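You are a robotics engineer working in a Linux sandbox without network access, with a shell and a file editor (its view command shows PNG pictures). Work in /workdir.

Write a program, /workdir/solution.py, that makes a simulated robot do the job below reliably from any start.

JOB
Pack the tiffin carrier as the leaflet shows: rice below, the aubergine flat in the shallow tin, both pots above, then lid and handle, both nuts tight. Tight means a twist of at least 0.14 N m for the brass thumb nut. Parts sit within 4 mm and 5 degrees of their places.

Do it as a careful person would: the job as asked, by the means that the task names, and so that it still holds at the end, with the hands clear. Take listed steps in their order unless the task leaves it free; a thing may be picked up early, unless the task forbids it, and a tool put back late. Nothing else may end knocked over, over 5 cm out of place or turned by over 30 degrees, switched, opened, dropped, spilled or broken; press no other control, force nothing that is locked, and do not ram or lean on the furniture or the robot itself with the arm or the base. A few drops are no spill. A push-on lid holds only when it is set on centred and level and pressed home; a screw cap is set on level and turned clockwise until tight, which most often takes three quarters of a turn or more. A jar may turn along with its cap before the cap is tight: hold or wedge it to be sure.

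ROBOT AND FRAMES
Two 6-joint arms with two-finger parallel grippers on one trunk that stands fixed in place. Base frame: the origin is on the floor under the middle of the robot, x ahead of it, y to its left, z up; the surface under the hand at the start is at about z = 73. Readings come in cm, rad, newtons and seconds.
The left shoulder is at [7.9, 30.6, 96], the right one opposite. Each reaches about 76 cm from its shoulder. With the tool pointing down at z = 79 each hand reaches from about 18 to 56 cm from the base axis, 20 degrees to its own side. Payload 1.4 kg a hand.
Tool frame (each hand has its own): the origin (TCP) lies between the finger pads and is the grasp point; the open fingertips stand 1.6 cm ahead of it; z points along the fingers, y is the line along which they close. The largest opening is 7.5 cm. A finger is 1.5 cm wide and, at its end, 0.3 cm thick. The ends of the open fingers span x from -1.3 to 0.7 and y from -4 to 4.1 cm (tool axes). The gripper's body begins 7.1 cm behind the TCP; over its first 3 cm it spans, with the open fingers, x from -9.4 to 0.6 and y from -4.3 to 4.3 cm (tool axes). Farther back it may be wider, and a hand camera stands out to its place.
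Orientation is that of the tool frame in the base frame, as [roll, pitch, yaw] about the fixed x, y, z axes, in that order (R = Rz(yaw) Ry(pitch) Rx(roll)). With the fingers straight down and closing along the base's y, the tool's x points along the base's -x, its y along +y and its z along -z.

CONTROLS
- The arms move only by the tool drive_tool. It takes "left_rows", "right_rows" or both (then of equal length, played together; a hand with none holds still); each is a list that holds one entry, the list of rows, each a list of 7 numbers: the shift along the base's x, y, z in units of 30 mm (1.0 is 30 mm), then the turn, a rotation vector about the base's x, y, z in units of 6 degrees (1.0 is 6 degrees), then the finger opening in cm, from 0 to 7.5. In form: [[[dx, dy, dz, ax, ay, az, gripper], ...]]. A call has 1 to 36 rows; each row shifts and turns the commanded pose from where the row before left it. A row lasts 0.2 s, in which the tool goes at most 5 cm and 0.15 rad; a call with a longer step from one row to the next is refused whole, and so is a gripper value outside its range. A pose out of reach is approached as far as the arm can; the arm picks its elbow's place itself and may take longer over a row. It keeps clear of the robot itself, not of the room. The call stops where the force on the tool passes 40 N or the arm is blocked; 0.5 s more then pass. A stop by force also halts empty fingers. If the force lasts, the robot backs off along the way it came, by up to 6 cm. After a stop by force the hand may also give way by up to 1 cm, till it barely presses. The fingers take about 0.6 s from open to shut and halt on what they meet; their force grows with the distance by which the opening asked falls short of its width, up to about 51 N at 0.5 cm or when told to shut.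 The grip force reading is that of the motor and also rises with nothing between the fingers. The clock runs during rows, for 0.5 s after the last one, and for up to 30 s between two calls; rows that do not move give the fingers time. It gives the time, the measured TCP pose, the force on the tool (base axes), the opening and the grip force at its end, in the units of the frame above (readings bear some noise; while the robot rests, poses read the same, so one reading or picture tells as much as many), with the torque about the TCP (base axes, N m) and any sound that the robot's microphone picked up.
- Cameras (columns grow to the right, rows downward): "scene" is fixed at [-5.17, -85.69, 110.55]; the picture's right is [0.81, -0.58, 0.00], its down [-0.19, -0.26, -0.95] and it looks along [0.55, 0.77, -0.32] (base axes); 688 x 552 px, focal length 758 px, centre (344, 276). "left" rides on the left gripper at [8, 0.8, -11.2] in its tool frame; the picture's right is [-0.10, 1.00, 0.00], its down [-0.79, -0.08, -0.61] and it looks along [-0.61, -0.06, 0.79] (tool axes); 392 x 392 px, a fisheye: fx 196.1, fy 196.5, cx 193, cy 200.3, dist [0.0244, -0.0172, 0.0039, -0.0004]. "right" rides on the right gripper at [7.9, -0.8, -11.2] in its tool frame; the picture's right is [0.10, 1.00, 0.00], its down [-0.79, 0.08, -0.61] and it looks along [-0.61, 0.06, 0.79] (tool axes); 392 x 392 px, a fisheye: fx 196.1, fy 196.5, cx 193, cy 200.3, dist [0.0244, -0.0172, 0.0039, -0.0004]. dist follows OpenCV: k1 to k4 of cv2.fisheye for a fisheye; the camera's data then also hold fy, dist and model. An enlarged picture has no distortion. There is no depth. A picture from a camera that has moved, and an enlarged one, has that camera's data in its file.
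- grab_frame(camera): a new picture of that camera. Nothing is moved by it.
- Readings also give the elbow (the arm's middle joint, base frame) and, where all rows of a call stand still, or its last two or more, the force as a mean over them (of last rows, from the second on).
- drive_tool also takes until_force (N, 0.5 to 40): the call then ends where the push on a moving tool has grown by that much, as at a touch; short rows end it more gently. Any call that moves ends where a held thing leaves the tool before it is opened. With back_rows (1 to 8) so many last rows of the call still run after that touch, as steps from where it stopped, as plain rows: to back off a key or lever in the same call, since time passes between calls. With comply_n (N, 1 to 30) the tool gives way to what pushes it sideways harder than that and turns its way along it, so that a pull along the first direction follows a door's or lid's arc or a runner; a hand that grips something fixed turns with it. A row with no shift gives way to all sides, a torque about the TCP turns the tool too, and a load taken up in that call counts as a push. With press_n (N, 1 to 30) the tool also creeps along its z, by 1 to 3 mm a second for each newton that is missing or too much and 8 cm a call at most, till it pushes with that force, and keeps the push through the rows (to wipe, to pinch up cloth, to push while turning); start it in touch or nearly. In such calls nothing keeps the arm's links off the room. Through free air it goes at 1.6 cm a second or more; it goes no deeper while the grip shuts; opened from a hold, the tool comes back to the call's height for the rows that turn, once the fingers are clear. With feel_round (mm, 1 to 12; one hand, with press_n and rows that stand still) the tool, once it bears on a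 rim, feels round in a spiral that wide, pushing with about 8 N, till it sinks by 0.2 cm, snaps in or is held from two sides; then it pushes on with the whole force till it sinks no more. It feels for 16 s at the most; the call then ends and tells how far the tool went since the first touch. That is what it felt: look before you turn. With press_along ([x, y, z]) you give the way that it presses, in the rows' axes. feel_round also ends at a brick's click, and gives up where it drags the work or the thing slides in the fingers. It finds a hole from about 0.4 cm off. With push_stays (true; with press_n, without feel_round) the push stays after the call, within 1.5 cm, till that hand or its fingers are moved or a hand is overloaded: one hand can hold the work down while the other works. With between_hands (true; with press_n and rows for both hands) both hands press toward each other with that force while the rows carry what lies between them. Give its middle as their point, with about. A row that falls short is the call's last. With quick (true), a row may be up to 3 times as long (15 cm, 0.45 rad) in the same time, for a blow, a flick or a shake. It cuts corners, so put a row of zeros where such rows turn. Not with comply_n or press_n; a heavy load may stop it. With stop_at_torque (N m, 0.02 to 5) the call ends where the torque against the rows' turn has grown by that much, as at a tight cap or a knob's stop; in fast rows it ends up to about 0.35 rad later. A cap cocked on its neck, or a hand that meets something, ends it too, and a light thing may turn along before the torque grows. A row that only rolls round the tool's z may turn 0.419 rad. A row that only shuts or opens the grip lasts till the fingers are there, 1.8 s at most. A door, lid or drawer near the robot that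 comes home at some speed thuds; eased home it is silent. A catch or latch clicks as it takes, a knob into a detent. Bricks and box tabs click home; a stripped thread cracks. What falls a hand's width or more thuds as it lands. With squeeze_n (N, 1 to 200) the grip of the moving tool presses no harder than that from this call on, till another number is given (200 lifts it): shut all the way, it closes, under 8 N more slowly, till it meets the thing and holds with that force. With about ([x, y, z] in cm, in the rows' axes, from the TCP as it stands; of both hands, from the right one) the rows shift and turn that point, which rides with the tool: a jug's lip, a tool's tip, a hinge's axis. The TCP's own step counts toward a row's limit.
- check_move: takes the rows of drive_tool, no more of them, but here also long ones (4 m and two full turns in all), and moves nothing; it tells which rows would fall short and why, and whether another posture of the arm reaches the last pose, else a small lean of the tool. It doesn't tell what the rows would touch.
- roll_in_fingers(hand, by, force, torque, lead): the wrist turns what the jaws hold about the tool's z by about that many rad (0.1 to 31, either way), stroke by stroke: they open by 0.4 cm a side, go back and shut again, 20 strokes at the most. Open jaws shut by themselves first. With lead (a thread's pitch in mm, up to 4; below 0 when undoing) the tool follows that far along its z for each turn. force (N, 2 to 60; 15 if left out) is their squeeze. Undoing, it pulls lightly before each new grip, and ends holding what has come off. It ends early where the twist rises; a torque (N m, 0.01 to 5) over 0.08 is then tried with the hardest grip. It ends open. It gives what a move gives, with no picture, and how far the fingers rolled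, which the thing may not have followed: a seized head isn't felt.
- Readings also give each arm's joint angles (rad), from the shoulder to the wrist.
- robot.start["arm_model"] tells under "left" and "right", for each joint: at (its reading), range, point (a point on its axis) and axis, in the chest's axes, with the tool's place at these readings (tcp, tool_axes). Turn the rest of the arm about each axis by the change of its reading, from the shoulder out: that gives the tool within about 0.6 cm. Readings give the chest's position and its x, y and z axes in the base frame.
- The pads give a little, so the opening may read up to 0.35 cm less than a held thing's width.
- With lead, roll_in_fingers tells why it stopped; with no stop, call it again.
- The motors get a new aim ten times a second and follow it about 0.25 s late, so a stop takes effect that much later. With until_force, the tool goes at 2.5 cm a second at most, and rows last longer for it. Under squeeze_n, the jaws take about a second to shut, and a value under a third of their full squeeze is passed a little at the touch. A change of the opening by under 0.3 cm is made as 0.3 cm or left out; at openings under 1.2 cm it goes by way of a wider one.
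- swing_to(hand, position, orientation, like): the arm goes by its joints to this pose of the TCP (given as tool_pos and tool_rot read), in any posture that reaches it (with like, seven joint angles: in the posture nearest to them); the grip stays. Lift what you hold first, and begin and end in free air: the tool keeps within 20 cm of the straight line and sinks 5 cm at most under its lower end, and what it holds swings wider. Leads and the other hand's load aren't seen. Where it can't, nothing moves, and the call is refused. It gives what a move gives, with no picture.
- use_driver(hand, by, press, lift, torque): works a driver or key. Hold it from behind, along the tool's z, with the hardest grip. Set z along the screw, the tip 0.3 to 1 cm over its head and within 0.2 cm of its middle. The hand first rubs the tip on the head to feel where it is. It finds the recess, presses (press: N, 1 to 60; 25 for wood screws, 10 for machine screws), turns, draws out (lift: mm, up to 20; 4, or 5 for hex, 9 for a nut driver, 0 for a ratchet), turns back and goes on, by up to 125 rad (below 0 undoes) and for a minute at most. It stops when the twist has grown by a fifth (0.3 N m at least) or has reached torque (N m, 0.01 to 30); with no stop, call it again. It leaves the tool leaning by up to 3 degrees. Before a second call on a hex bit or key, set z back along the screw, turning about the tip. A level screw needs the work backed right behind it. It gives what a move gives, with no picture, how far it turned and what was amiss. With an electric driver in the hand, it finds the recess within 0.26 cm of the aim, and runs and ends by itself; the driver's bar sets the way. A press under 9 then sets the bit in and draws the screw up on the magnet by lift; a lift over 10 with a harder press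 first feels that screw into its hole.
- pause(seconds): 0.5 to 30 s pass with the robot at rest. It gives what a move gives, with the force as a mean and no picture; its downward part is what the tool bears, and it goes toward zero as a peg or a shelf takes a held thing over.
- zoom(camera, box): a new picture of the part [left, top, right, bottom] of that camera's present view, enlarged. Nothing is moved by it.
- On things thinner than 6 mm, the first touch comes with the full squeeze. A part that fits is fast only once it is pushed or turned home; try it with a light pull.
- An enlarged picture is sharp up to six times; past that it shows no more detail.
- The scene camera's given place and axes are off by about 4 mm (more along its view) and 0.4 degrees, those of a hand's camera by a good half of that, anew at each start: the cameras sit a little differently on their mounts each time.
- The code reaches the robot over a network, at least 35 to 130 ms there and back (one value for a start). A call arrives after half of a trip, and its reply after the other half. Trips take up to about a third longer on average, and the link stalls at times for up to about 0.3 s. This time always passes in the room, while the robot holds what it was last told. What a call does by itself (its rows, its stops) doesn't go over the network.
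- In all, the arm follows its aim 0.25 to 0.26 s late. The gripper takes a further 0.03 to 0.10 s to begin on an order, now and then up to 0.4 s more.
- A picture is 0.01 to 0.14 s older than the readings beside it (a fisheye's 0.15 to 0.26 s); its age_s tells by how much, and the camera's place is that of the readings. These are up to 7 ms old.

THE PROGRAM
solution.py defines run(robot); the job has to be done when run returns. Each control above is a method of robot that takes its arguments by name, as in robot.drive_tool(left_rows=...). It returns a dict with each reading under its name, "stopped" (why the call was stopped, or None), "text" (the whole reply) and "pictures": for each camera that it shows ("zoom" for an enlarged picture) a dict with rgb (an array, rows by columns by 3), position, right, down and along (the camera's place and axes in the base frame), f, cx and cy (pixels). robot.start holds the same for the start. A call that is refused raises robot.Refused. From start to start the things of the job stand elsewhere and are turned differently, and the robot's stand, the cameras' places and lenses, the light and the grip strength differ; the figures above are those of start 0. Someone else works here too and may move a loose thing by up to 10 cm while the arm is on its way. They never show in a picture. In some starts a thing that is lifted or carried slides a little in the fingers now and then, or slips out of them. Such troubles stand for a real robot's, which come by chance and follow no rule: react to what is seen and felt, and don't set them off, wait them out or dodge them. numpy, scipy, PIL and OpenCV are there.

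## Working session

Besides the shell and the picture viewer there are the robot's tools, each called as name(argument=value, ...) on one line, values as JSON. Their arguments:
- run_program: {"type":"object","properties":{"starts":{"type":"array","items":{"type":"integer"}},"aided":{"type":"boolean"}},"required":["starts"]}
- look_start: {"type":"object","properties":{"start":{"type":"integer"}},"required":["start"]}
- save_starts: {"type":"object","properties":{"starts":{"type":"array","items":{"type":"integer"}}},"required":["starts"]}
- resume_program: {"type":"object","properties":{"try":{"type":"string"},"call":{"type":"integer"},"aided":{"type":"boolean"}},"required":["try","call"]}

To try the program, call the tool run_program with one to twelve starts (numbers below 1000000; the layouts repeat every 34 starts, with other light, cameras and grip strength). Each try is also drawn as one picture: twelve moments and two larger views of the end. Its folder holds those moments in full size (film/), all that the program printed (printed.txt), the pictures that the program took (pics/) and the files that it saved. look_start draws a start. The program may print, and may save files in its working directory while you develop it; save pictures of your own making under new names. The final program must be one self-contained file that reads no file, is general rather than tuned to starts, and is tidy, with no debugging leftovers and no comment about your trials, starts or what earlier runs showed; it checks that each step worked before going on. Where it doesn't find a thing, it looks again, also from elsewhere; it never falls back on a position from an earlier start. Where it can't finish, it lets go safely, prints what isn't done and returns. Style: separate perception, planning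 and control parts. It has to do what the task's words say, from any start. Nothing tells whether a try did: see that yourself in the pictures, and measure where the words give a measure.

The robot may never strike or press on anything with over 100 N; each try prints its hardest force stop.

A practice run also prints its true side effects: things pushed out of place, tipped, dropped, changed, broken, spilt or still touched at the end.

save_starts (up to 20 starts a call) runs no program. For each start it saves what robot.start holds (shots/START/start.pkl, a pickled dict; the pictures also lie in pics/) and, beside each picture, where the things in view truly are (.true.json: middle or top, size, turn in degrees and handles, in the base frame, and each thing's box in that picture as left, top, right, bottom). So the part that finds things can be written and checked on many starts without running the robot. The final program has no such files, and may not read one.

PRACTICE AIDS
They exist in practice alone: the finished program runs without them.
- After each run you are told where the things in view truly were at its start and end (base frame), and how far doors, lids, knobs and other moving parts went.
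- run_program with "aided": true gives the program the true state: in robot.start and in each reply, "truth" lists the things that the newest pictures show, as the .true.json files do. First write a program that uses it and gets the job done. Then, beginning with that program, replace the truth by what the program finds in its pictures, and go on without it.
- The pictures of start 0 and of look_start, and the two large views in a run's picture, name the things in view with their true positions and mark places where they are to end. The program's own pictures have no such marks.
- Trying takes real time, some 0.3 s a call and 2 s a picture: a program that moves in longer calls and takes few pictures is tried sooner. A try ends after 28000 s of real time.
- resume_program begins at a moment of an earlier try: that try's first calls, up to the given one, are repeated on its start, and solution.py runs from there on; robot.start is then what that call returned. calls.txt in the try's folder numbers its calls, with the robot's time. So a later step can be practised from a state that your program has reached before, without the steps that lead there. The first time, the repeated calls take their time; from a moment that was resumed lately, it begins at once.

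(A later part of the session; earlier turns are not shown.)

```bash
cd /workdir; cat src/10_geometry.py src/20_shapes.py
```

```text
"""Packs the tiffin carrier as its leaflet shows.

Lengths are in cm, angles in rad, poses are 4 x 4 matrices in the base frame.
The file has five parts: geometry, the shapes of the things, perception,
planning and control; the steps of the job follow at the end.
"""
import itertools
from collections import namedtuple
from functools import cache

import cv2
import numpy as np
from scipy.spatial import ConvexHull
from scipy.spatial.transform import Rotation

cv2.setNumThreads(1)

# =============================================================================
# Geometry
# =============================================================================

DEG = np.pi / 180
EX, EY, EZ = np.eye(3)


def unit(v):
    v = np.asarray(v, float)
    return v / (np.linalg.norm(v, axis=-1, keepdims=True) + 1e-12)


def wrap(angle):
    return (angle + np.pi) % (2 * np.pi) - np.pi


def skew(v):
    return np.array([[0, -v[2], v[1]], [v[2], 0, -v[0]], [-v[1], v[0], 0.0]])


def rot(vector):
    return cv2.Rodrigues(np.asarray(vector, float))[0]


def rotvec(matrix):
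    return Rotation.from_matrix(matrix).as_rotvec()


def pose(position=(0, 0, 0), rotation=None):
    result = np.eye(4)
    result[:3, 3] = position
    if rotation is not None:
        result[:3, :3] = rotation
    return result


def upright(x, y, z, yaw=0.0):
    return pose((x, y, z), rot(EZ * yaw))


def inverse(frame):
    return pose(-frame[:3, 3] @ frame[:3, :3], frame[:3, :3].T)


def carry(frame, points):
    """Takes points given in a frame into that frame's parent."""
    return np.asarray(points, float) @ frame[:3, :3].T + frame[:3, 3]


def twist(vector):
    """The pose for six numbers: a shift, then a rotation vector."""
    return pose(vector[:3], rot(vector[3:]))


def untwist(frame):
    return np.r_[frame[:3, 3], rotvec(frame[:3, :3])]


def adjoint(frame):
    """Takes a small twist given in a frame into that frame's parent."""
    result = np.zeros((6, 6))
    result[:3, :3] = result[3:, 3:] = frame[:3, :3]
    result[:3, 3:] = skew(frame[:3, 3]) @ frame[:3, :3]
    return result


def raised(frame, height):
    """One pose or many, lifted by one height or many."""
    return frame + np.multiply.outer(height, pose(EZ) - np.eye(4))


def turned(yaw):
    return upright(0, 0, 0, yaw)


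def yaw_of(frame):
    return np.arctan2(frame[1, 0], frame[0, 0])


def tilt_of(frame):
    return np.arccos(np.clip(frame[2, 2], -1, 1))


def tipping(axis):
    """The shortest rotation that takes z to an axis."""
    axis = unit(axis)
    return rot(unit(np.cross(EZ, axis) + 1e-9 * EX) * np.arccos(np.clip(axis[2], -1, 1)))


def levelled(frame):
    return pose(frame[:3, 3], tipping(frame[:3, 2]).T @ frame[:3, :3])


def gap(first, second):
    """Distance and angle between two poses."""
    return (np.linalg.norm(second[:3, 3] - first[:3, 3]),
            np.linalg.norm(rotvec(second[:3, :3] @ first[:3, :3].T)))


def apart(first, second):
    """The level distance between two poses, or many."""
    return np.linalg.norm((second - first)[..., :2, 3], axis=-1)


def between(first, second, share):
    turn = rotvec(second[:3, :3] @ first[:3, :3].T)
    return pose(first[:3, 3] + share * (second[:3, 3] - first[:3, 3]),
                rot(share * turn) @ first[:3, :3])


def ring(radius, height, count):
    angle = np.linspace(0, 2 * np.pi, count, endpoint=False)
    return np.c_[radius * np.cos(angle), radius * np.sin(angle), np.full(count, height)]


class Tube:
    """A cylinder, with or without a bore, along the z axis of its own frame.

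    `edges` names what a picture shows of it: T and B are the outer edges at
    the top and the bottom, t and b those of the bore, S the two flanks.
    """

    def __init__(self, radius, bottom, top, edges='', bore=0.0, frame=None):
        self.radius, self.bottom, self.top = radius, bottom, top
        self.edges, self.bore = edges, bore
        self.frame = np.eye(4) if frame is None else frame
        self.inverse = inverse(self.frame)

    def moved(self, frame):
        return Tube(self.radius, self.bottom, self.top, self.edges, self.bore, frame @ self.frame)

    def outline(self, eye):
        """Curves seen from a point, each as (points, tangents)."""
        curves = []
        for letter in self.edges.replace('S', ''):
            radius = self.radius if letter.isupper() else self.bore
            height = self.top if letter in 'Tt' else self.bottom
            points = ring(radius, height, int(28 * radius ** 0.6))
            curves.append((points, np.cross(EZ, points) / radius))
        eye = carry(self.inverse, eye)
        reach = np.hypot(eye[0], eye[1])
        if 'S' in self.edges and reach > 1.2 * self.radius:
            count = max(3, int(4 * (self.top - self.bottom) ** 0.7))
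            heights = self.bottom + (np.arange(count) + 0.5) / count * (self.top - self.bottom)
            for sign in (1, -1):
                angle = np.arctan2(eye[1], eye[0]) + sign * np.arccos(self.radius / reach)
                flank = self.radius * np.array([np.cos(angle), np.sin(angle), 0])
                curves.append((flank + np.outer(heights, EZ), np.tile(EZ, (count, 1))))
        return [(carry(self.frame, p), t @ self.frame[:3, :3].T) for p, t in curves]

    def hides(self, eye, points, margin):
        """Which lines of sight pass through the tube, grown by a margin."""
        start = carry(self.inverse, points)
        ray = carry(self.inverse, eye) - start + 1e-9
        ends = (np.array([[self.bottom - margin], [self.top + margin]]) - start[:, 2]) / ray[:, 2]
        a = (ray[:, :2] ** 2).sum(1)
        b = (ray[:, :2] * start[:, :2]).sum(1)
        c = (start[:, :2] ** 2).sum(1)
        root = np.sqrt(np.maximum(b * b - a * (c - (self.radius + margin) ** 2), 0))
        enter = np.maximum(np.maximum(ends.min(0), (-b - root) / a), 0)
        leave = np.minimum(np.minimum(ends.max(0), (-b + root) / a), 1)
        widest = np.maximum((a * enter + 2 * b) * enter, (a * leave + 2 * b) * leave) + c
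        return (enter < leave) & (widest > max(self.bore - margin, 0) ** 2)

    def skin(self):
        heights = np.linspace(self.bottom, self.top, 2 + int((self.top - self.bottom) / 2))
        return carry(self.frame, np.vstack([ring(self.radius, z, 3 + int(4 * self.radius)) for z in heights]))

    def distance(self, points):
        points = carry(self.inverse, points)
        radius = np.hypot(points[..., 0], points[..., 1])
        across = np.maximum(radius - self.radius, self.bore - radius if self.bore else -np.inf)
        along = np.maximum(points[..., 2] - self.top, self.bottom - points[..., 2])
        return np.hypot(across.clip(0), along.clip(0)) + np.maximum(across, along).clip(max=0)


class Hull:
    """A convex solid; `edges` holds the ends of each edge that a picture shows."""

    def __init__(self, corners, edges=()):
        self.corners = np.array(corners, float)
        self.planes = np.unique(ConvexHull(self.corners).equations.round(6), axis=0)
        self.edges = np.array(edges, float).reshape(-1, 2, 3)

    def moved(self, frame):
        return Hull(carry(frame, self.corners), carry(frame, self.edges))

    def outline(self, eye):
        curves = []
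        for start, end in self.edges:
            count = max(3, int(4 * np.linalg.norm(end - start) ** 0.7))
            points = start + np.outer((np.arange(count) + 0.5) / count, end - start)
            curves.append((points, np.tile(unit(end - start), (count, 1))))
        return curves

    def hides(self, eye, points, margin):
        outside = points @ self.planes[:, :3].T + self.planes[:, 3] - margin
        slope = (eye - points) @ self.planes[:, :3].T + 1e-9
        crossing = -outside / slope
        enter = np.where(slope < 0, crossing, 0).max(1).clip(0)
        leave = np.where(slope > 0, crossing, 1).min(1).clip(max=1)
        return enter < leave

    def skin(self):
        ends = np.array(list(itertools.combinations(self.corners, 2)))
        return np.linspace(ends[:, 0], ends[:, 1], 2 + int(np.ptp(self.corners, axis=0).max() / 3)).reshape(-1, 3)

    def distance(self, points):
        return (points @ self.planes[:, :3].T + self.planes[:, 3]).max(-1)


def box(xs, ys, zs, border=()):
    return Hull(list(itertools.product(xs, ys, zs)), list(zip(border[:-1], border[1:])))


# =============================================================================
# Shapes: each stands on the origin of its own frame, with its axis along z
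# =============================================================================

TABLE_Z = 73.0
BOARD_HALF, BOARD_HEIGHT = np.array([19.0, 39.0]), 1.2
BOARD_Z = TABLE_Z + BOARD_HEIGHT
ROD_X, ROD_HEIGHT, PLATE_HEIGHT = 7.4, 17.2, 0.4
TIN_RADIUS, TIN_BORE, TIN_FLOOR = 6.25, 6.0, 0.3
EAR_TOP, EAR_BOTTOM = 0.43, 1.43  # below a tin's rim
LID_PLUG, BAR_PLATE = 0.5, 0.3
ENDS = (1, -1)


class Shape:
    """The solids of a thing, and the points of its level face that show its paint.

    It looks the same after each of `symmetry` equal turns; 0 means any turn.
    """

    def __init__(self, solids, radius, height, paint=None, face=(), symmetry=2, roughness=0.015):
        self.solids, self.radius, self.height = solids, radius, height
        self.paint, self.face = paint, np.reshape(face, (-1, 3))
        self.symmetry, self.roughness = symmetry, roughness
        self.middle = EZ * height / 2
        self.extent = np.hypot(radius, height / 2)

    def distance(self, points):
        return np.min([solid.distance(points) for solid in self.solids], axis=0)

    def hides(self, eye, points, margin):
        return np.any([solid.hides(eye, points, margin) for solid in self.solids], axis=0)

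    def outline(self, eye):
        """Points, their tangents and the number of the curve that each lies on."""
        curves = [curve for solid in self.solids for curve in solid.outline(eye)]
        points, tangents = (np.vstack(part) for part in zip(*curves))
        return points, tangents, np.repeat(np.arange(len(curves)), [len(c[0]) for c in curves])

    def skin(self):
        """Points all over the surface."""
        return np.vstack([solid.skin() for solid in self.solids])

    def spread(self, across, up, tilt, turn):
        """The covariance of a pose that is unsure by so many cm and degrees."""
        return spread_of(across, up, tilt, turn if self.symmetry else 0.01)

    def joined(self, other, frame):
        """This shape with another one fixed to it."""
        covers = np.ptp(other.face, axis=0)[:2].min() > TIN_RADIUS
        return Shape(self.solids + [solid.moved(frame) for solid in other.solids], self.radius,
                     max(self.height, frame[2, 3] + other.height), 'any',
                     carry(frame, other.face) if covers else self.face)


def spread_of(across, up, tilt, turn):
    return np.diag(np.square([across, across, up, tilt * DEG, tilt * DEG, turn * DEG]))


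def at_rod(end, height=0.0):
    return pose((end * ROD_X, 0, height))


def disc(radius, height):
    return np.vstack([ring(radius, height, 20), ring(0.6 * radius, height, 10)])


def strip(xs, ys, height):
    return np.array([(x, y, height) for x in xs for y in ys])


def slab(half, bottom, top):
    rim = [(x * half[0], y * half[1], top) for x, y in ((1, 1), (1, -1), (-1, -1), (-1, 1), (1, 1))]
    return box((-half[0], half[0]), (-half[1], half[1]), (bottom, top), rim)


def flat_shape(half, height, paint):
    spots = np.linspace(-0.85, 0.85, 8)
    return Shape([slab(half, 0, height)], np.hypot(*half), height, paint,
                 strip(half[0] * spots, half[1] * spots, height), roughness=0.05)


def rod_solids(end):
    return [Tube(0.3, PLATE_HEIGHT, 14.8, 'S', frame=at_rod(end)),
            Tube(0.3, 14.8, ROD_HEIGHT - 0.12, 'ST', frame=at_rod(end)),
            Tube(0.2, ROD_HEIGHT - 0.12, ROD_HEIGHT, 'T', frame=at_rod(end))]


def frame_shape():
    solids = [Tube(6.6, 0, PLATE_HEIGHT, 'T')]
    for end in ENDS:
        tab = [(end * x, y, PLATE_HEIGHT) for x, y in ((6.6, 1.2), (8.6, 1.2), (8.6, -1.2), (6.6, -1.2))]
        solids += [box((end * 6.3, end * 8.6), (-1.2, 1.2), (0, PLATE_HEIGHT + 0.04), tab),
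                   *rod_solids(end)]
    return Shape(solids, 8.7, ROD_HEIGHT, 'steel', disc(6.1, PLATE_HEIGHT))


def tin_shape(height, paint='empty', filled=TIN_FLOOR):
    solids = [Tube(TIN_RADIUS, 0, height - 0.03, 'Tt', TIN_BORE), Tube(5.96, 0, filled, 'T')]
    ear = (height - EAR_BOTTOM, height - EAR_TOP)
    for end in ENDS:
        solids += [Tube(0.95, *ear, 'Tt', 0.405, at_rod(end)),
                   box((end * 6.2, end * 6.7), (-0.5, 0.5), (ear[0], ear[1] + 0.05))]
    return Shape(solids, 8.4, height, paint, disc(5.6, height))


def pot_shape(paint):
    return Shape([Tube(2.8, 0, 3.37, 'TtBS', 2.62), Tube(2.6, 0, 2.0)], 2.8, 3.4,
                 paint, disc(2.25, 3.4), symmetry=0)


def bar_shape():
    across = pose(EZ * 4.2, rot(EY * np.pi / 2))
    solids = [slab((8.6, 1.2), 0, BAR_PLATE), Tube(0.75, -1.85, 1.85, 'STB', frame=across),
              Tube(0.3, -2.9, 2.9, frame=across)]
    for end in ENDS:
        solids += [Tube(0.45, BAR_PLATE - 0.01, BAR_PLATE, 'T', frame=at_rod(end)),
                   Tube(0.3, BAR_PLATE, 4.0, frame=pose(EX * end * 2.9))]
    return Shape(solids, 8.7, 4.95, 'steel',
                 strip((-8.2, -6.4, -4.6, 4.6, 6.4, 8.2), (-0.7, 0.7), BAR_PLATE))


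# A finger's cross-sections in the tool's frame: z, least x, greatest x, thickness.
FINGER = [(1.57, -0.65, 0.4, 0.22), (0.0, -1.9, 0.5, 0.48), (-1.4, -2.85, 0.55, 0.72),
          (-3.3, -4.0, 0.6, 1.52), (-4.8, -9.4, 0.6, 2.2), (-6.5, -9.4, 0.6, 2.5)]


@cache
def hand_shape(opening):
    """The gripper in the tool's frame."""
    solids = [box((-9.4, 0.6), (-4.5, 4.5), (-8.4, -6.5)), Tube(3.2, -27, -8.4, frame=pose(-4.4 * EX)),
              box((6.7, 10.0), (-2.2, 2.2), (-13.7, -12.0))]
    for end, pair in itertools.product(ENDS, zip(FINGER[:-1], FINGER[1:])):
        near, far = ([(x, end * (opening / 2 + y), z) for x, y in
                      ((back, 0), (back, 0.6 * thick), (front, thick), (front, 0))]
                     for z, back, front, thick in pair)
        edges = [(near[0], far[0]), (near[2], far[2])] if far[0][2] > -4 else []
        if pair[0] is FINGER[0]:
            edges.append((near[3], near[2]))
        solids.append(Hull(near + far, edges))
    shape = Shape(solids, 11.0, 30.0)
    shape.middle = -12 * EZ
    return shape


# The robot's own stand in the base frame; the table, leaflet and shelf in the board's frame.
STAND = Shape([box((-20, 16), (-44, 44), (80, 86.5))], 200.0, 100.0)
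FURNITURE = Shape([box((-40, 80), (-90, 90), (-20, 0)), box((22, 50), (-21, 21), (0, 27)),
                   box((-40, 80), (-90, -57), (0, 90))], 200.0, 100.0)
BOARD = flat_shape(BOARD_HALF, BOARD_HEIGHT, 'board')
PLATTER = flat_shape((11.75, 3.7), 0.6, 'china')
FIXED = (BOARD, PLATTER)
FRAME = frame_shape()
RICE_TIN, SHALLOW_TIN, DEEP_TIN = tin_shape(4.8, 'rice', 3.05), tin_shape(3.0), tin_shape(4.8)
ROUND = Shape([Tube(2.38, 0, 1.7, 'TBS')], 2.45, 1.7, 'aubergine', disc(1.9, 1.7), 0, 0.06)
DAL_POT, CHUTNEY_POT = pot_shape('dal'), pot_shape('chutney')
LID = Shape([Tube(6.35, LID_PLUG, 0.72, 'T'), Tube(5.9, 0, LID_PLUG), Tube(0.75, 0.72, 1.55),
             Tube(1.3, 1.55, 2.43, 'TS'), Tube(0.6, 2.43, 2.7)], 6.35, 2.7,
            'steel', disc(5.9, 0.75), symmetry=0)
BAR = bar_shape()
NUT = Shape([Tube(1.27, 0.6, 1.6, 'TBt', 0.3), Tube(1.29, 0.6, 1.55, 'S', 1.28), Tube(0.7, 0, 0.6, 'BS')],
            1.3, 1.6, 'brass', disc(1.0, 1.6), 0, 0.035)

# The leaflet's steps: each part with its place in the frame.
SHALLOW_Z = PLATE_HEIGHT + RICE_TIN.height
DEEP_Z = SHALLOW_Z + SHALLOW_TIN.height
LID_Z = DEEP_Z + DEEP_TIN.height - LID_PLUG
BAR_Z = LID_Z + LID.height
LEAFLET = [
    ('rice tin', RICE_TIN, pose(EZ * PLATE_HEIGHT)),
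    ('shallow tin', SHALLOW_TIN, pose(EZ * SHALLOW_Z)),
    *(('aubergine round', ROUND, pose((y, x, z))) for x, y, z in ring(3.15, SHALLOW_Z + TIN_FLOOR, 3)),
    ('deep tin', DEEP_TIN, pose(EZ * DEEP_Z)),
    ('dal pot', DAL_POT, pose((-2.96, 0, DEEP_Z + TIN_FLOOR))),
    ('chutney pot', CHUTNEY_POT, pose((2.96, 0, DEEP_Z + TIN_FLOOR))),
    ('lid', LID, pose(EZ * LID_Z)),
    ('handle', BAR, pose(EZ * BAR_Z)),
    *(('nut', NUT, at_rod(end, BAR_Z + BAR_PLATE)) for end in ENDS),
]
PACKED = FRAME.joined(Shape([Tube(6.4, 0, BAR_Z)], 6.4, BAR_Z, face=disc(6, BAR_Z)), np.eye(4))
# For the parts that go over the rods, the height at which their holes begin.
HOLES = {BAR: 0.0, NUT: 0.0, **{tin: tin.height - EAR_BOTTOM for tin in (RICE_TIN, SHALLOW_TIN, DEEP_TIN)}}
```

```bash
cd /workdir; cat src/30_fit.py src/32_estimate.py
```

```text
# =============================================================================
# Perception: pictures, and fitting a shape's outline to them
# =============================================================================

FAINT_EDGE, CLEAR_EDGE = 0.014, 0.05  # change of tone per pixel
COLOURED = ('aubergine', 'dal', 'chutney', 'brass')
BOARD_COLOUR = np.array([0.83, 1.0, 0.79])
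STEPS = [twist(1e-4 * axis) for axis in np.eye(6)]


def ramp(value, zero, one):
    return np.clip((value - zero) / (one - zero), 0, 1)


def kept(method):
    """Makes a view work out a layer only once."""
    def recall(view, paint):
        if (method, paint) not in view.layers:
            view.layers[method, paint] = method(view, paint)
        return view.layers[method, paint]
    return recall


class View:
    """One picture with its lens. Pixel centres lie at whole numbers."""

    BINS = 8

    def __init__(self, picture, gains=1.0):
        self.rgb = np.ascontiguousarray(picture['rgb'])
        self.size = np.array(self.rgb.shape[1::-1])
        self.focal = np.array([picture['f'], picture.get('fy', picture['f'])])
        self.centre = np.array([picture['cx'], picture['cy']]) - 0.5
        self.lens = np.r_[picture['dist'][::-1], 1] if picture.get('model') == 'fisheye' else None
        axes = np.c_[picture['right'], picture['down'], picture['along']]
        self.reading = pose(picture['position'], rot(rotvec(axes)))
        self.smooth = cv2.GaussianBlur((self.rgb * gains).astype(np.float32), (0, 0), 0.9)
        self.layers = {}

    def project(self, points):
        """Pixels of points in the camera's frame, and which are in the picture."""
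        across = np.hypot(points[..., 0], points[..., 1]) + 1e-9
        if self.lens is None:
            ahead = points[..., 2] > 0.1 * across
            scale = 1 / np.where(ahead, points[..., 2], 1)
        else:
            angle = np.minimum(np.arctan2(across, points[..., 2]), 1.5)
            ahead = angle < 1.03
            scale = angle * np.polyval(self.lens, angle * angle) / across
        pixels = points[..., :2] * scale[..., None] * self.focal + self.centre
        return pixels, ahead & ((pixels > 2) & (pixels < self.size - 3)).all(-1)

    def rays(self, pixels):
        flat = (np.asarray(pixels, float) - self.centre) / self.focal
        if self.lens is None:
            return unit(np.concatenate([flat, np.ones_like(flat[..., :1])], -1))
        angle = radius = np.linalg.norm(flat, axis=-1, keepdims=True)
        for _ in range(4):
            angle = radius / np.polyval(self.lens, angle * angle)
        return np.concatenate([unit(flat) * np.sin(angle), np.cos(angle)], -1)

    @kept
    def paint(self, name):
        """How much each pixel looks like a material, from 0 to 1."""
        red, green, blue = np.moveaxis(np.log(self.smooth + 4), -1, 0)
        warm, gold = red - green, green - blue
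        if name == 'green':
            return ramp(0.5 * gold.clip(max=0.35) - warm, 0.04, 0.2) * ramp(green, 3.0, 3.5)
        if name == 'board':
            return self.filled(self.paint('green'))
        if name == 'aubergine':
            return ramp(warm + gold, 1.0, 1.7) * ramp(gold, 0.45, 0.8)
        if name == 'dal':
            return ramp(gold, 0.65, 1.1) * ramp(warm, 0.6, 0.42)
        if name == 'chutney':
            return ramp(warm, 0.45, 0.9) * ramp(gold, 1.0, 0.7)
        if name == 'brass':
            glare = ramp(gold, 0.1, 0.2) * ramp(green, 5.25, 5.4)
            return np.maximum(ramp(gold, 0.55, 0.85), glare)
        grey = ramp(np.hypot(2 * (warm - 0.07), gold - 0.08), 0.4, 0.22)
        if name == 'china':
            return grey * ramp(green, 4.5, 4.9)
        if name == 'empty':
            return grey - self.paint('rice')
        if name == 'rice':
            light = self.smooth[..., 1]
            grain = abs(cv2.GaussianBlur(light, (0, 0), 1.2) - cv2.GaussianBlur(light, (0, 0), 3))
            grain = cv2.medianBlur((20 * grain).clip(0, 255).astype(np.uint8), 21) / np.float32(20)
            return grey * ramp(green, 4.3, 4.7) * ramp(grain, 0.5, 1.0)
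        return grey if name == 'steel' else np.ones_like(grey)

    def filled(self, layer):
        """A layer whose largest patch is made convex, so that what lies on it leaves no edges."""
        solid = (layer > 0.6).astype(np.uint8)
        contours = cv2.findContours(solid, cv2.RETR_EXTERNAL, cv2.CHAIN_APPROX_NONE)[0]
        if not contours:
            return layer
        rays = self.rays(max(contours, key=cv2.contourArea)[:, 0])
        flat = (rays[:, :2] / rays[:, 2:].clip(0.05)).astype(np.float32)
        hull = rays[cv2.convexHull(flat, returnPoints=False)[:, 0]]
        border = np.linspace(hull, np.roll(hull, -1, 0), 16, axis=1).reshape(-1, 3)
        patch = cv2.fillPoly(0 * layer, [self.project(border)[0].round().astype(np.int32)], 1)
        return np.maximum(layer, cv2.erode(patch, np.ones((5, 5), np.uint8)))

    @kept
    def tones(self, paint):
        """Layers whose changes mark edges. As logarithms, they keep their contrast in shade."""
        return blend(np.log(self.smooth + 12), paint, paint and self.paint(paint))

    def profiles(self, paint, lines):
        """The tones along lines of pixels, each against the mean of its line."""
        colours = sample(self.smooth, lines) + 12
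        return blend(colours / colours.mean(1, keepdims=True), paint,
                     paint and sample(self.paint(paint), lines))

    @kept
    def edge_distances(self, paint):
        """For each direction, how far every pixel is from an edge that faces that way."""
        strength, facing = gradients(self.tones(paint))
        edges = cv2.Canny((1e4 * strength * np.cos(facing)).astype(np.int16),
                          (1e4 * strength * np.sin(facing)).astype(np.int16),
                          1e4 * FAINT_EDGE, 2e4 * FAINT_EDGE, L2gradient=True) > 0
        layers = [edges & (np.cos(2 * (facing - k * np.pi / self.BINS)) > 0.75)
                  for k in range(self.BINS)]
        return np.array([cv2.distanceTransform((~layer).astype(np.uint8), cv2.DIST_L2, 3)
                         for layer in layers]).clip(0, 999).astype(np.float16)


def blend(colours, name, paint):
    """The layers in which the edges of a thing of some paint show best."""
    red, green, blue = np.moveaxis(colours, -1, 0)
    light = (red + green + blue) / 3
    if name is None:
        return np.dstack([light, 2 * (red - green), green - blue])
    return np.dstack([0.7 * light * (name in COLOURED), 1.5 * paint])


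def gradients(layers):
    """Strength and direction of the change in a picture of several layers."""
    dx = cv2.Sobel(layers, cv2.CV_32F, 1, 0, scale=1 / 8)
    dy = cv2.Sobel(layers, cv2.CV_32F, 0, 1, scale=1 / 8)
    cosine, sine = (dx * dx - dy * dy).sum(-1), (2 * dx * dy).sum(-1)
    return np.hypot(cosine, sine) ** 0.5, np.arctan2(sine, cosine) / 2


def sample(layers, pixels):
    pixels = pixels.astype(np.float32)
    return cv2.remap(layers, pixels[..., 0], pixels[..., 1], cv2.INTER_LINEAR,
                     borderMode=cv2.BORDER_REPLICATE)


class Trace:
    """The part of a shape's outline and face that a picture shows."""

    def __init__(self, view, shape, placed, screens):
        self.view, self.placed, self.paint = view, placed, shape.paint
        self.layer = shape.paint if shape.paint in (*COLOURED, 'board') else None
        eye = inverse(placed)[:3, 3]
        points, tangents, curves = shape.outline(eye)
        points = np.vstack([points, shape.face])
        pixels, seen = view.project(carry(placed, points))
        facing = ~shape.hides(eye, points, -0.03)
        seen &= facing
        for screen, frame, margin in screens:
            local = inverse(frame) @ placed
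            seen[seen] = ~screen.hides(carry(local, eye), carry(local, points[seen]), margin)
        self.share, self.face = seen.sum() / max(facing.sum(), 1), shape.face[seen[len(curves):]]
        seen = np.flatnonzero(seen[:len(curves)])
        self.points, self.pixels, self.curves = points[seen], pixels[seen], curves[seen]
        self.along = unit(self.shift(self.points + 0.01 * tangents[seen]))
        self.normals = np.c_[-self.along[:, 1], self.along[:, 0]]
        # Pixels moved per unit of the shape's own twist.
        self.motion = np.stack([self.shift(carry(step, self.points)) / 1e-4 for step in STEPS], -1)

    def shift(self, points):
        return self.view.project(carry(self.placed, points))[0] - self.pixels

    def cells(self, points, twists):
        moved = points + twists[:, None, :3] + np.cross(twists[:, None, 3:], points)
        pixels, shown = self.view.project(carry(self.placed, moved))
        pixels = np.where(shown[..., None], pixels + 0.5, 0).astype(int)
        return pixels[..., 1], pixels[..., 0], shown

    def nearness(self, twists, tolerance, stride=1):
        """For each twist, the share of the outline that comes near an edge."""
        rows, columns, shown = self.cells(self.points[::stride], twists)
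        facing = np.arctan2(self.normals[::stride, 1], self.normals[::stride, 0])
        bins = np.round(facing / np.pi * View.BINS).astype(int) % View.BINS
        away = self.view.edge_distances(self.layer)[bins, rows, columns].astype(float)
        return np.where(shown, 1 / (1 + (away / tolerance) ** 3), 0.25).mean(1)

    def painted(self, twists):
        """For each twist, the share of the face that shows its paint."""
        if not len(self.face):
            return np.ones(len(twists))
        rows, columns, shown = self.cells(self.face, twists)
        return np.where(shown, self.view.paint(self.paint)[rows, columns], 0.5).mean(1)

    def offsets(self, span):
        """Pixels from each outline point to its edge, and how clear that edge is."""
        steps = np.arange(-span - 1, span + 1.1, 0.5)
        line = self.pixels[:, None] + steps[:, None] * self.normals[:, None]
        lines = np.hstack([line + side * self.along[:, None] for side in (-0.7, 0.7)])
        one, other = np.hsplit(self.view.profiles(self.layer, lines), 2)
        tones = (one + other) / 2
        change = np.linalg.norm(tones[:, 2:] - tones[:, :-2], axis=-1)
        before, peak, after = change[:, :-2], change[:, 1:-1], change[:, 2:]
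        slant = np.linalg.norm(one - other, axis=-1)[:, 2:-2] / 1.4
        place = steps[2:-2] + 0.25 * (after - before) / np.maximum(2 * peak - before - after, 1e-9)
        found = (peak >= before) & (peak > after) & (peak > FAINT_EDGE) & (slant < 0.7 * peak)
        merit = found * np.minimum(peak, 3 * CLEAR_EDGE) ** 0.5 * np.exp(-(steps[2:-2] / span) ** 2)
        best = np.arange(len(merit)), merit.argmax(1)
        return (np.where(found[best], place[best], 0),
                found[best] * np.minimum(peak[best] / CLEAR_EDGE, 1) ** 0.5)


class Fit:
    """A shape's pose in the frame of a camera, from one picture.

    `guess` and `spread` are the expected pose and the covariance of its twist.
    `screens` lists (shape, pose, margin) of what may stand in the way.
    """

    def __init__(self, view, shape, guess, spread, screens=()):
        self.view, self.shape, self.screens = view, shape, screens
        self.guess, self.spread = guess, spread + 1e-9 * np.eye(6)
        self.stiffness = np.linalg.inv(self.spread)
        self.pose = guess
        self.quality = self.painted = self.share = self.surprise = 0
        self.information, self.pull = np.zeros((6, 6)), np.zeros(6)
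        if self.search():
            self.refine()

    @property
    def merit(self):
        return self.quality + 0.5 * self.painted - 0.003 * self.surprise

    @property
    def good(self):
        """Enough to confirm a thing where it was expected."""
        return (self.quality > 0.42 and self.surprise < 60
                and (self.painted > 0.5 or self.shape.paint not in COLOURED))

    @property
    def convincing(self):
        """Enough to name a thing that was not expected."""
        return self.good and self.painted > 0.6 and self.merit > 0.98

    def trace(self):
        trace = Trace(self.view, self.shape, self.pose, self.screens)
        return trace if len(trace.points) > 8 else None

    def search(self):
        """Sifts random poses from coarse to fine; tells whether the shape is in view."""
        random = np.random.default_rng(0)
        root = np.linalg.cholesky(self.spread)
        elite, tolerance = np.zeros((1, 6)), np.inf
        for stage in range(7):
            trace = self.trace()
            if not trace:
                return False
            motion = trace.motion.reshape(-1, 6) @ root
            sizes, directions = np.linalg.eigh(2 * motion.T @ motion / len(motion))
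            sizes = np.sqrt(sizes.clip(1e-9))
            if sizes[-1] < 1:
                break
            width = np.minimum(1.2 if stage == 0 else 0.7, tolerance / sizes)
            tolerance = max(1.5, min(tolerance / 1.7, sizes[-1] / 4))
            count = 900 if stage == 0 and sizes[-1] > 6 else 250
            twists = np.vstack([elite, elite[random.integers(len(elite), size=count)]
                                + (random.normal(size=(count, 6)) * width) @ (root @ directions).T])
            strain = twists + untwist(inverse(self.guess) @ self.pose)
            score = (trace.nearness(twists, tolerance, 1 + len(trace.points) // 130)
                     + 0.5 * trace.painted(twists) - 0.003 * ((strain @ self.stiffness) * strain).sum(1))
            poses = [self.pose @ twist(twists[k]) for k in np.argsort(-score)[:10]]
            self.pose = poses[0]
            elite = np.array([untwist(inverse(self.pose) @ other) for other in poses])
            if tolerance == 1.5 and stage:
                break
        return True

    def refine(self):
        """Robust least squares on the distances from the outline to the edges."""
        for span in (5, 3.5, 2.5, 2.5):
            trace = self.trace()
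            if not trace:
                return
            slope = np.einsum('ni,nij->nj', trace.normals, trace.motion)
            offset, trust = trace.offsets(span)
            member = (trace.curves == np.unique(trace.curves)[:, None]).astype(float)
            strain = untwist(inverse(self.guess) @ self.pose)
            noise = np.hypot(0.7, self.shape.roughness * np.linalg.norm(slope[:, :3], axis=1))
            rows = np.c_[slope, offset] / noise[:, None]
            step = np.zeros(6)
            for _ in range(4):
                miss = rows[:, 6] - rows[:, :6] @ step
                weight = trust / (1 + (miss * 2.5 / span) ** 2)
                # Blur and chamfers shift a whole curve, so each curve may have a bias.
                sums = member @ (rows * weight[:, None])
                normal = rows.T @ (rows * weight[:, None]) - sums.T @ (sums / (member @ weight + 3)[:, None])
                step = np.linalg.solve(normal[:6, :6] + self.stiffness,
                                       normal[:6, 6] - self.stiffness @ strain)
            self.pose = self.pose @ twist(step)
        self.quality = np.mean(trust * np.exp(-0.5 * (miss / 1.2) ** 2))
        self.painted, self.share = trace.painted(step[None])[0], trace.share
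        self.surprise = (strain + step) @ self.stiffness @ (strain + step)
        self.information, self.pull = normal[:6, :6], normal[:6, 6] - normal[:6, :6] @ step


# =============================================================================
# Perception: one Kalman filter for the arms' errors and the things' places
# =============================================================================

class Hand:
    """Where a hand truly is: its reading, put right by errors of the shoulder and joints.

    A joint's error has a fixed offset, a sag under the arm's weight, a part
    that drifts with the posture and some play.
    """

    DRIFT = np.array([0.1, 0.12, 0.15, 0.25, 0.25, 0.25]) * DEG
    SIZES = np.r_[1.0, 0.5, 0.5, np.repeat([0.6, 2.2, 2.2, 1.2, 1.2], 3) * DEG, DRIFT, DRIFT / 2]

    def __init__(self, side, linkage, slot):
        self.side, self.linkage, self.slot = side, linkage, slot
        self.errors = np.zeros(len(self.SIZES))
        self.reading = self.pose = self.sensitivity = self.opening = self.mount = None

    @property
    def shape(self):
        return hand_shape(round(self.opening, 2))

    def shoulder_error(self):
        return pose(self.linkage.base) @ twist(self.errors[:6]) @ pose(-self.linkage.base)

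    def room(self, wanted):
        """For one true pose or many, the least angle that any joint has left."""
        angles = self.linkage.solve(inverse(self.shoulder_error()) @ wanted)[0] - self.errors[6:12]
        return np.minimum(angles - self.linkage.limits[:, 0], self.linkage.limits[:, 1] - angles).min(-1)

    def corrected(self, reading):
        """The true pose for a reading, and how it moves with each error."""
        _, axes, points = self.linkage.solve(reading)
        lever = (axes * np.cross(carry(reading, (-4, 0, -12)) - points, -EZ)).sum(1) / 30
        mix = np.hstack([np.eye(6), np.diag(lever), np.eye(6), np.eye(6)])
        result = self.shoulder_error()
        for axis, point, error in zip(axes, points, mix @ self.errors[6:]):
            turn = rot(axis * error)
            result = result @ pose(point - turn @ point, turn)
        return result @ reading, np.c_[adjoint(pose(self.linkage.base)),
                                       np.c_[np.cross(points, axes), axes].T @ mix]

    def refresh(self):
        self.pose, self.sensitivity = self.corrected(self.reading)

    def reading_for(self, wanted):
        reading = wanted
        for _ in range(3):
            reading = reading @ inverse(self.corrected(reading)[0]) @ wanted
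        return reading


class Body:
    """A thing or a camera; `local` is its pose in the frame of what carries it."""

    def __init__(self, name, shape, slot):
        self.name, self.shape, self.slot = name, shape, slot
        self.local, self.parent, self.known = np.eye(4), None, False

    @property
    def pose(self):
        return self.local if self.parent is None else self.parent.pose @ self.local

    @property
    def centre(self):
        return carry(self.pose, self.shape.middle)


class Estimate:
    """All that is believed about hands, cameras and things, with its covariance."""

    def __init__(self):
        self.hands, self.bodies = [], []
        self.covariance = np.zeros((0, 0))
        self.board, self.platter = self.add('board', BOARD), self.add('platter', PLATTER)

    @property
    def things(self):
        return [body for body in self.bodies if body.shape and body.known]

    @property
    def missing(self):
        return [body for body in self.bodies if not body.known]

    def load(self, hand):
        """The thing that a hand carries, if any."""
        return next((body for body in self.things if body.parent is hand), None)

    def extend(self, spread):
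        old = len(self.covariance)
        self.covariance = np.pad(self.covariance, (0, len(spread)))
        self.covariance[old:, old:] = spread
        return slice(old, old + len(spread))

    def add_hand(self, side, linkage):
        self.hands.append(Hand(side, linkage, self.extend(np.diag(Hand.SIZES ** 2))))
        return self.hands[-1]

    def add(self, name, shape=None):
        self.bodies.append(Body(name, shape, self.extend(np.zeros((6, 6)))))
        return self.bodies[-1]

    def sensitivity(self, item):
        """How an item's pose in the base frame moves with each unknown."""
        result = np.zeros((6, len(self.covariance)))
        while isinstance(item, Body):
            result[:, item.slot] = adjoint(item.pose)
            item = item.parent
        if item is not None:
            result[:, item.slot] = item.sensitivity
        return result

    def relation(self, item, other):
        return adjoint(inverse(item.pose)) @ (self.sensitivity(item) - self.sensitivity(other))

    def spread(self, item, other=None):
        """The covariance of an item's pose as seen from another."""
        relation = self.relation(item, other)
        return relation @ self.covariance @ relation.T

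    def hand_moved(self, hand, reading, jolt=0.0):
        """Takes a new reading; what was known of drift and play fades with the way gone."""
        if hand.reading is not None:
            way = abs(hand.linkage.solve(reading)[0] - hand.linkage.solve(hand.reading)[0])
            way = way + 0.5 * way.max() + jolt
            keep = np.r_[np.ones(18), np.exp(-way / 1.5), np.exp(-way / 0.02)]
            hand.errors *= keep
            self.covariance[hand.slot] *= keep[:, None]
            self.covariance[:, hand.slot] *= keep
            self.covariance[hand.slot, hand.slot] += np.diag((1 - keep ** 2) * Hand.SIZES ** 2)
        hand.reading = reading
        hand.refresh()

    def loosen(self, body, spread):
        """A body may have moved by about this much."""
        self.covariance[body.slot, body.slot] += spread

    def put(self, body, local, spread, parent=None):
        """Forgets where a body was."""
        body.local, body.parent, body.known = local, parent, True
        self.covariance[body.slot] = self.covariance[:, body.slot] = 0
        self.loosen(body, spread)

    def hand_over(self, body, parent):
        """A body is carried by another parent from now on."""
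        change = np.eye(len(self.covariance))
        change[body.slot] = self.relation(body, parent)
        self.covariance = change @ self.covariance @ change.T
        body.local, body.parent = inverse(parent.pose) @ body.pose if parent else body.pose, parent

    def merge(self, body, whole):
        """A body has become a part of another."""
        whole.shape = whole.shape.joined(body.shape, inverse(whole.pose) @ body.pose)
        self.bodies.remove(body)

    def correct(self, step):
        for hand in self.hands:
            hand.errors += step[hand.slot]
            hand.refresh()
        for body in self.bodies:
            body.local = body.local @ twist(step[body.slot])

    def absorb(self, camera, item, fit):
        """Takes in a fit of a thing or a hand to a camera's picture."""
        sizes, directions = np.linalg.eigh(fit.information)
        sizes, directions = np.sqrt(sizes[sizes > 1e-3]), directions[:, sizes > 1e-3].T
        root = sizes[:, None] * directions
        noise = np.eye(len(root)) + root @ spread_of(0.015, 0.015, 0.05, 0.05) @ root.T
        rows = root @ self.relation(item, camera)
        shared = self.covariance @ rows.T
        gain = shared @ np.linalg.inv(rows @ shared + noise)
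        total = np.zeros(len(gain))
        for _ in range(2):
            offset = untwist(inverse(item.pose) @ camera.pose @ fit.pose)
            step = gain @ (root @ offset + directions @ fit.pull / sizes + rows @ total) - total
            self.correct(step)
            total += step
        self.covariance -= gain @ shared.T
        self.covariance = (self.covariance + self.covariance.T) / 2

    def floor(self, points):
        """The height of the table, board or platter under some points."""
        heights = np.full(len(points), TABLE_Z)
        for body in (self.board, self.platter):
            if body.known:
                local = carry(inverse(body.pose), points) * (1, 1, 0) + body.shape.middle
                heights[body.shape.distance(local) < 0] = body.pose[2, 3] + body.shape.height
        return heights

    def screens(self, camera, shape, place, item=None):
        """What may hide parts of a shape at some place from a camera."""
        into = inverse(camera.pose)
        target = carry(into @ place, shape.middle)
        found = [(STAND, into, 0.5)]
        for other in self.hands + self.things:
            frame = into @ other.pose
            middle = carry(frame, other.shape.middle)
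            nearest = target * np.clip(middle @ target / (target @ target), 0, 1)
            if other not in (item, self.board) and \
                    np.linalg.norm(middle - nearest) < other.shape.extent + shape.extent:
                found.append((other.shape, frame, 0.1 if isinstance(other, Hand) else -0.03))
        return found
```

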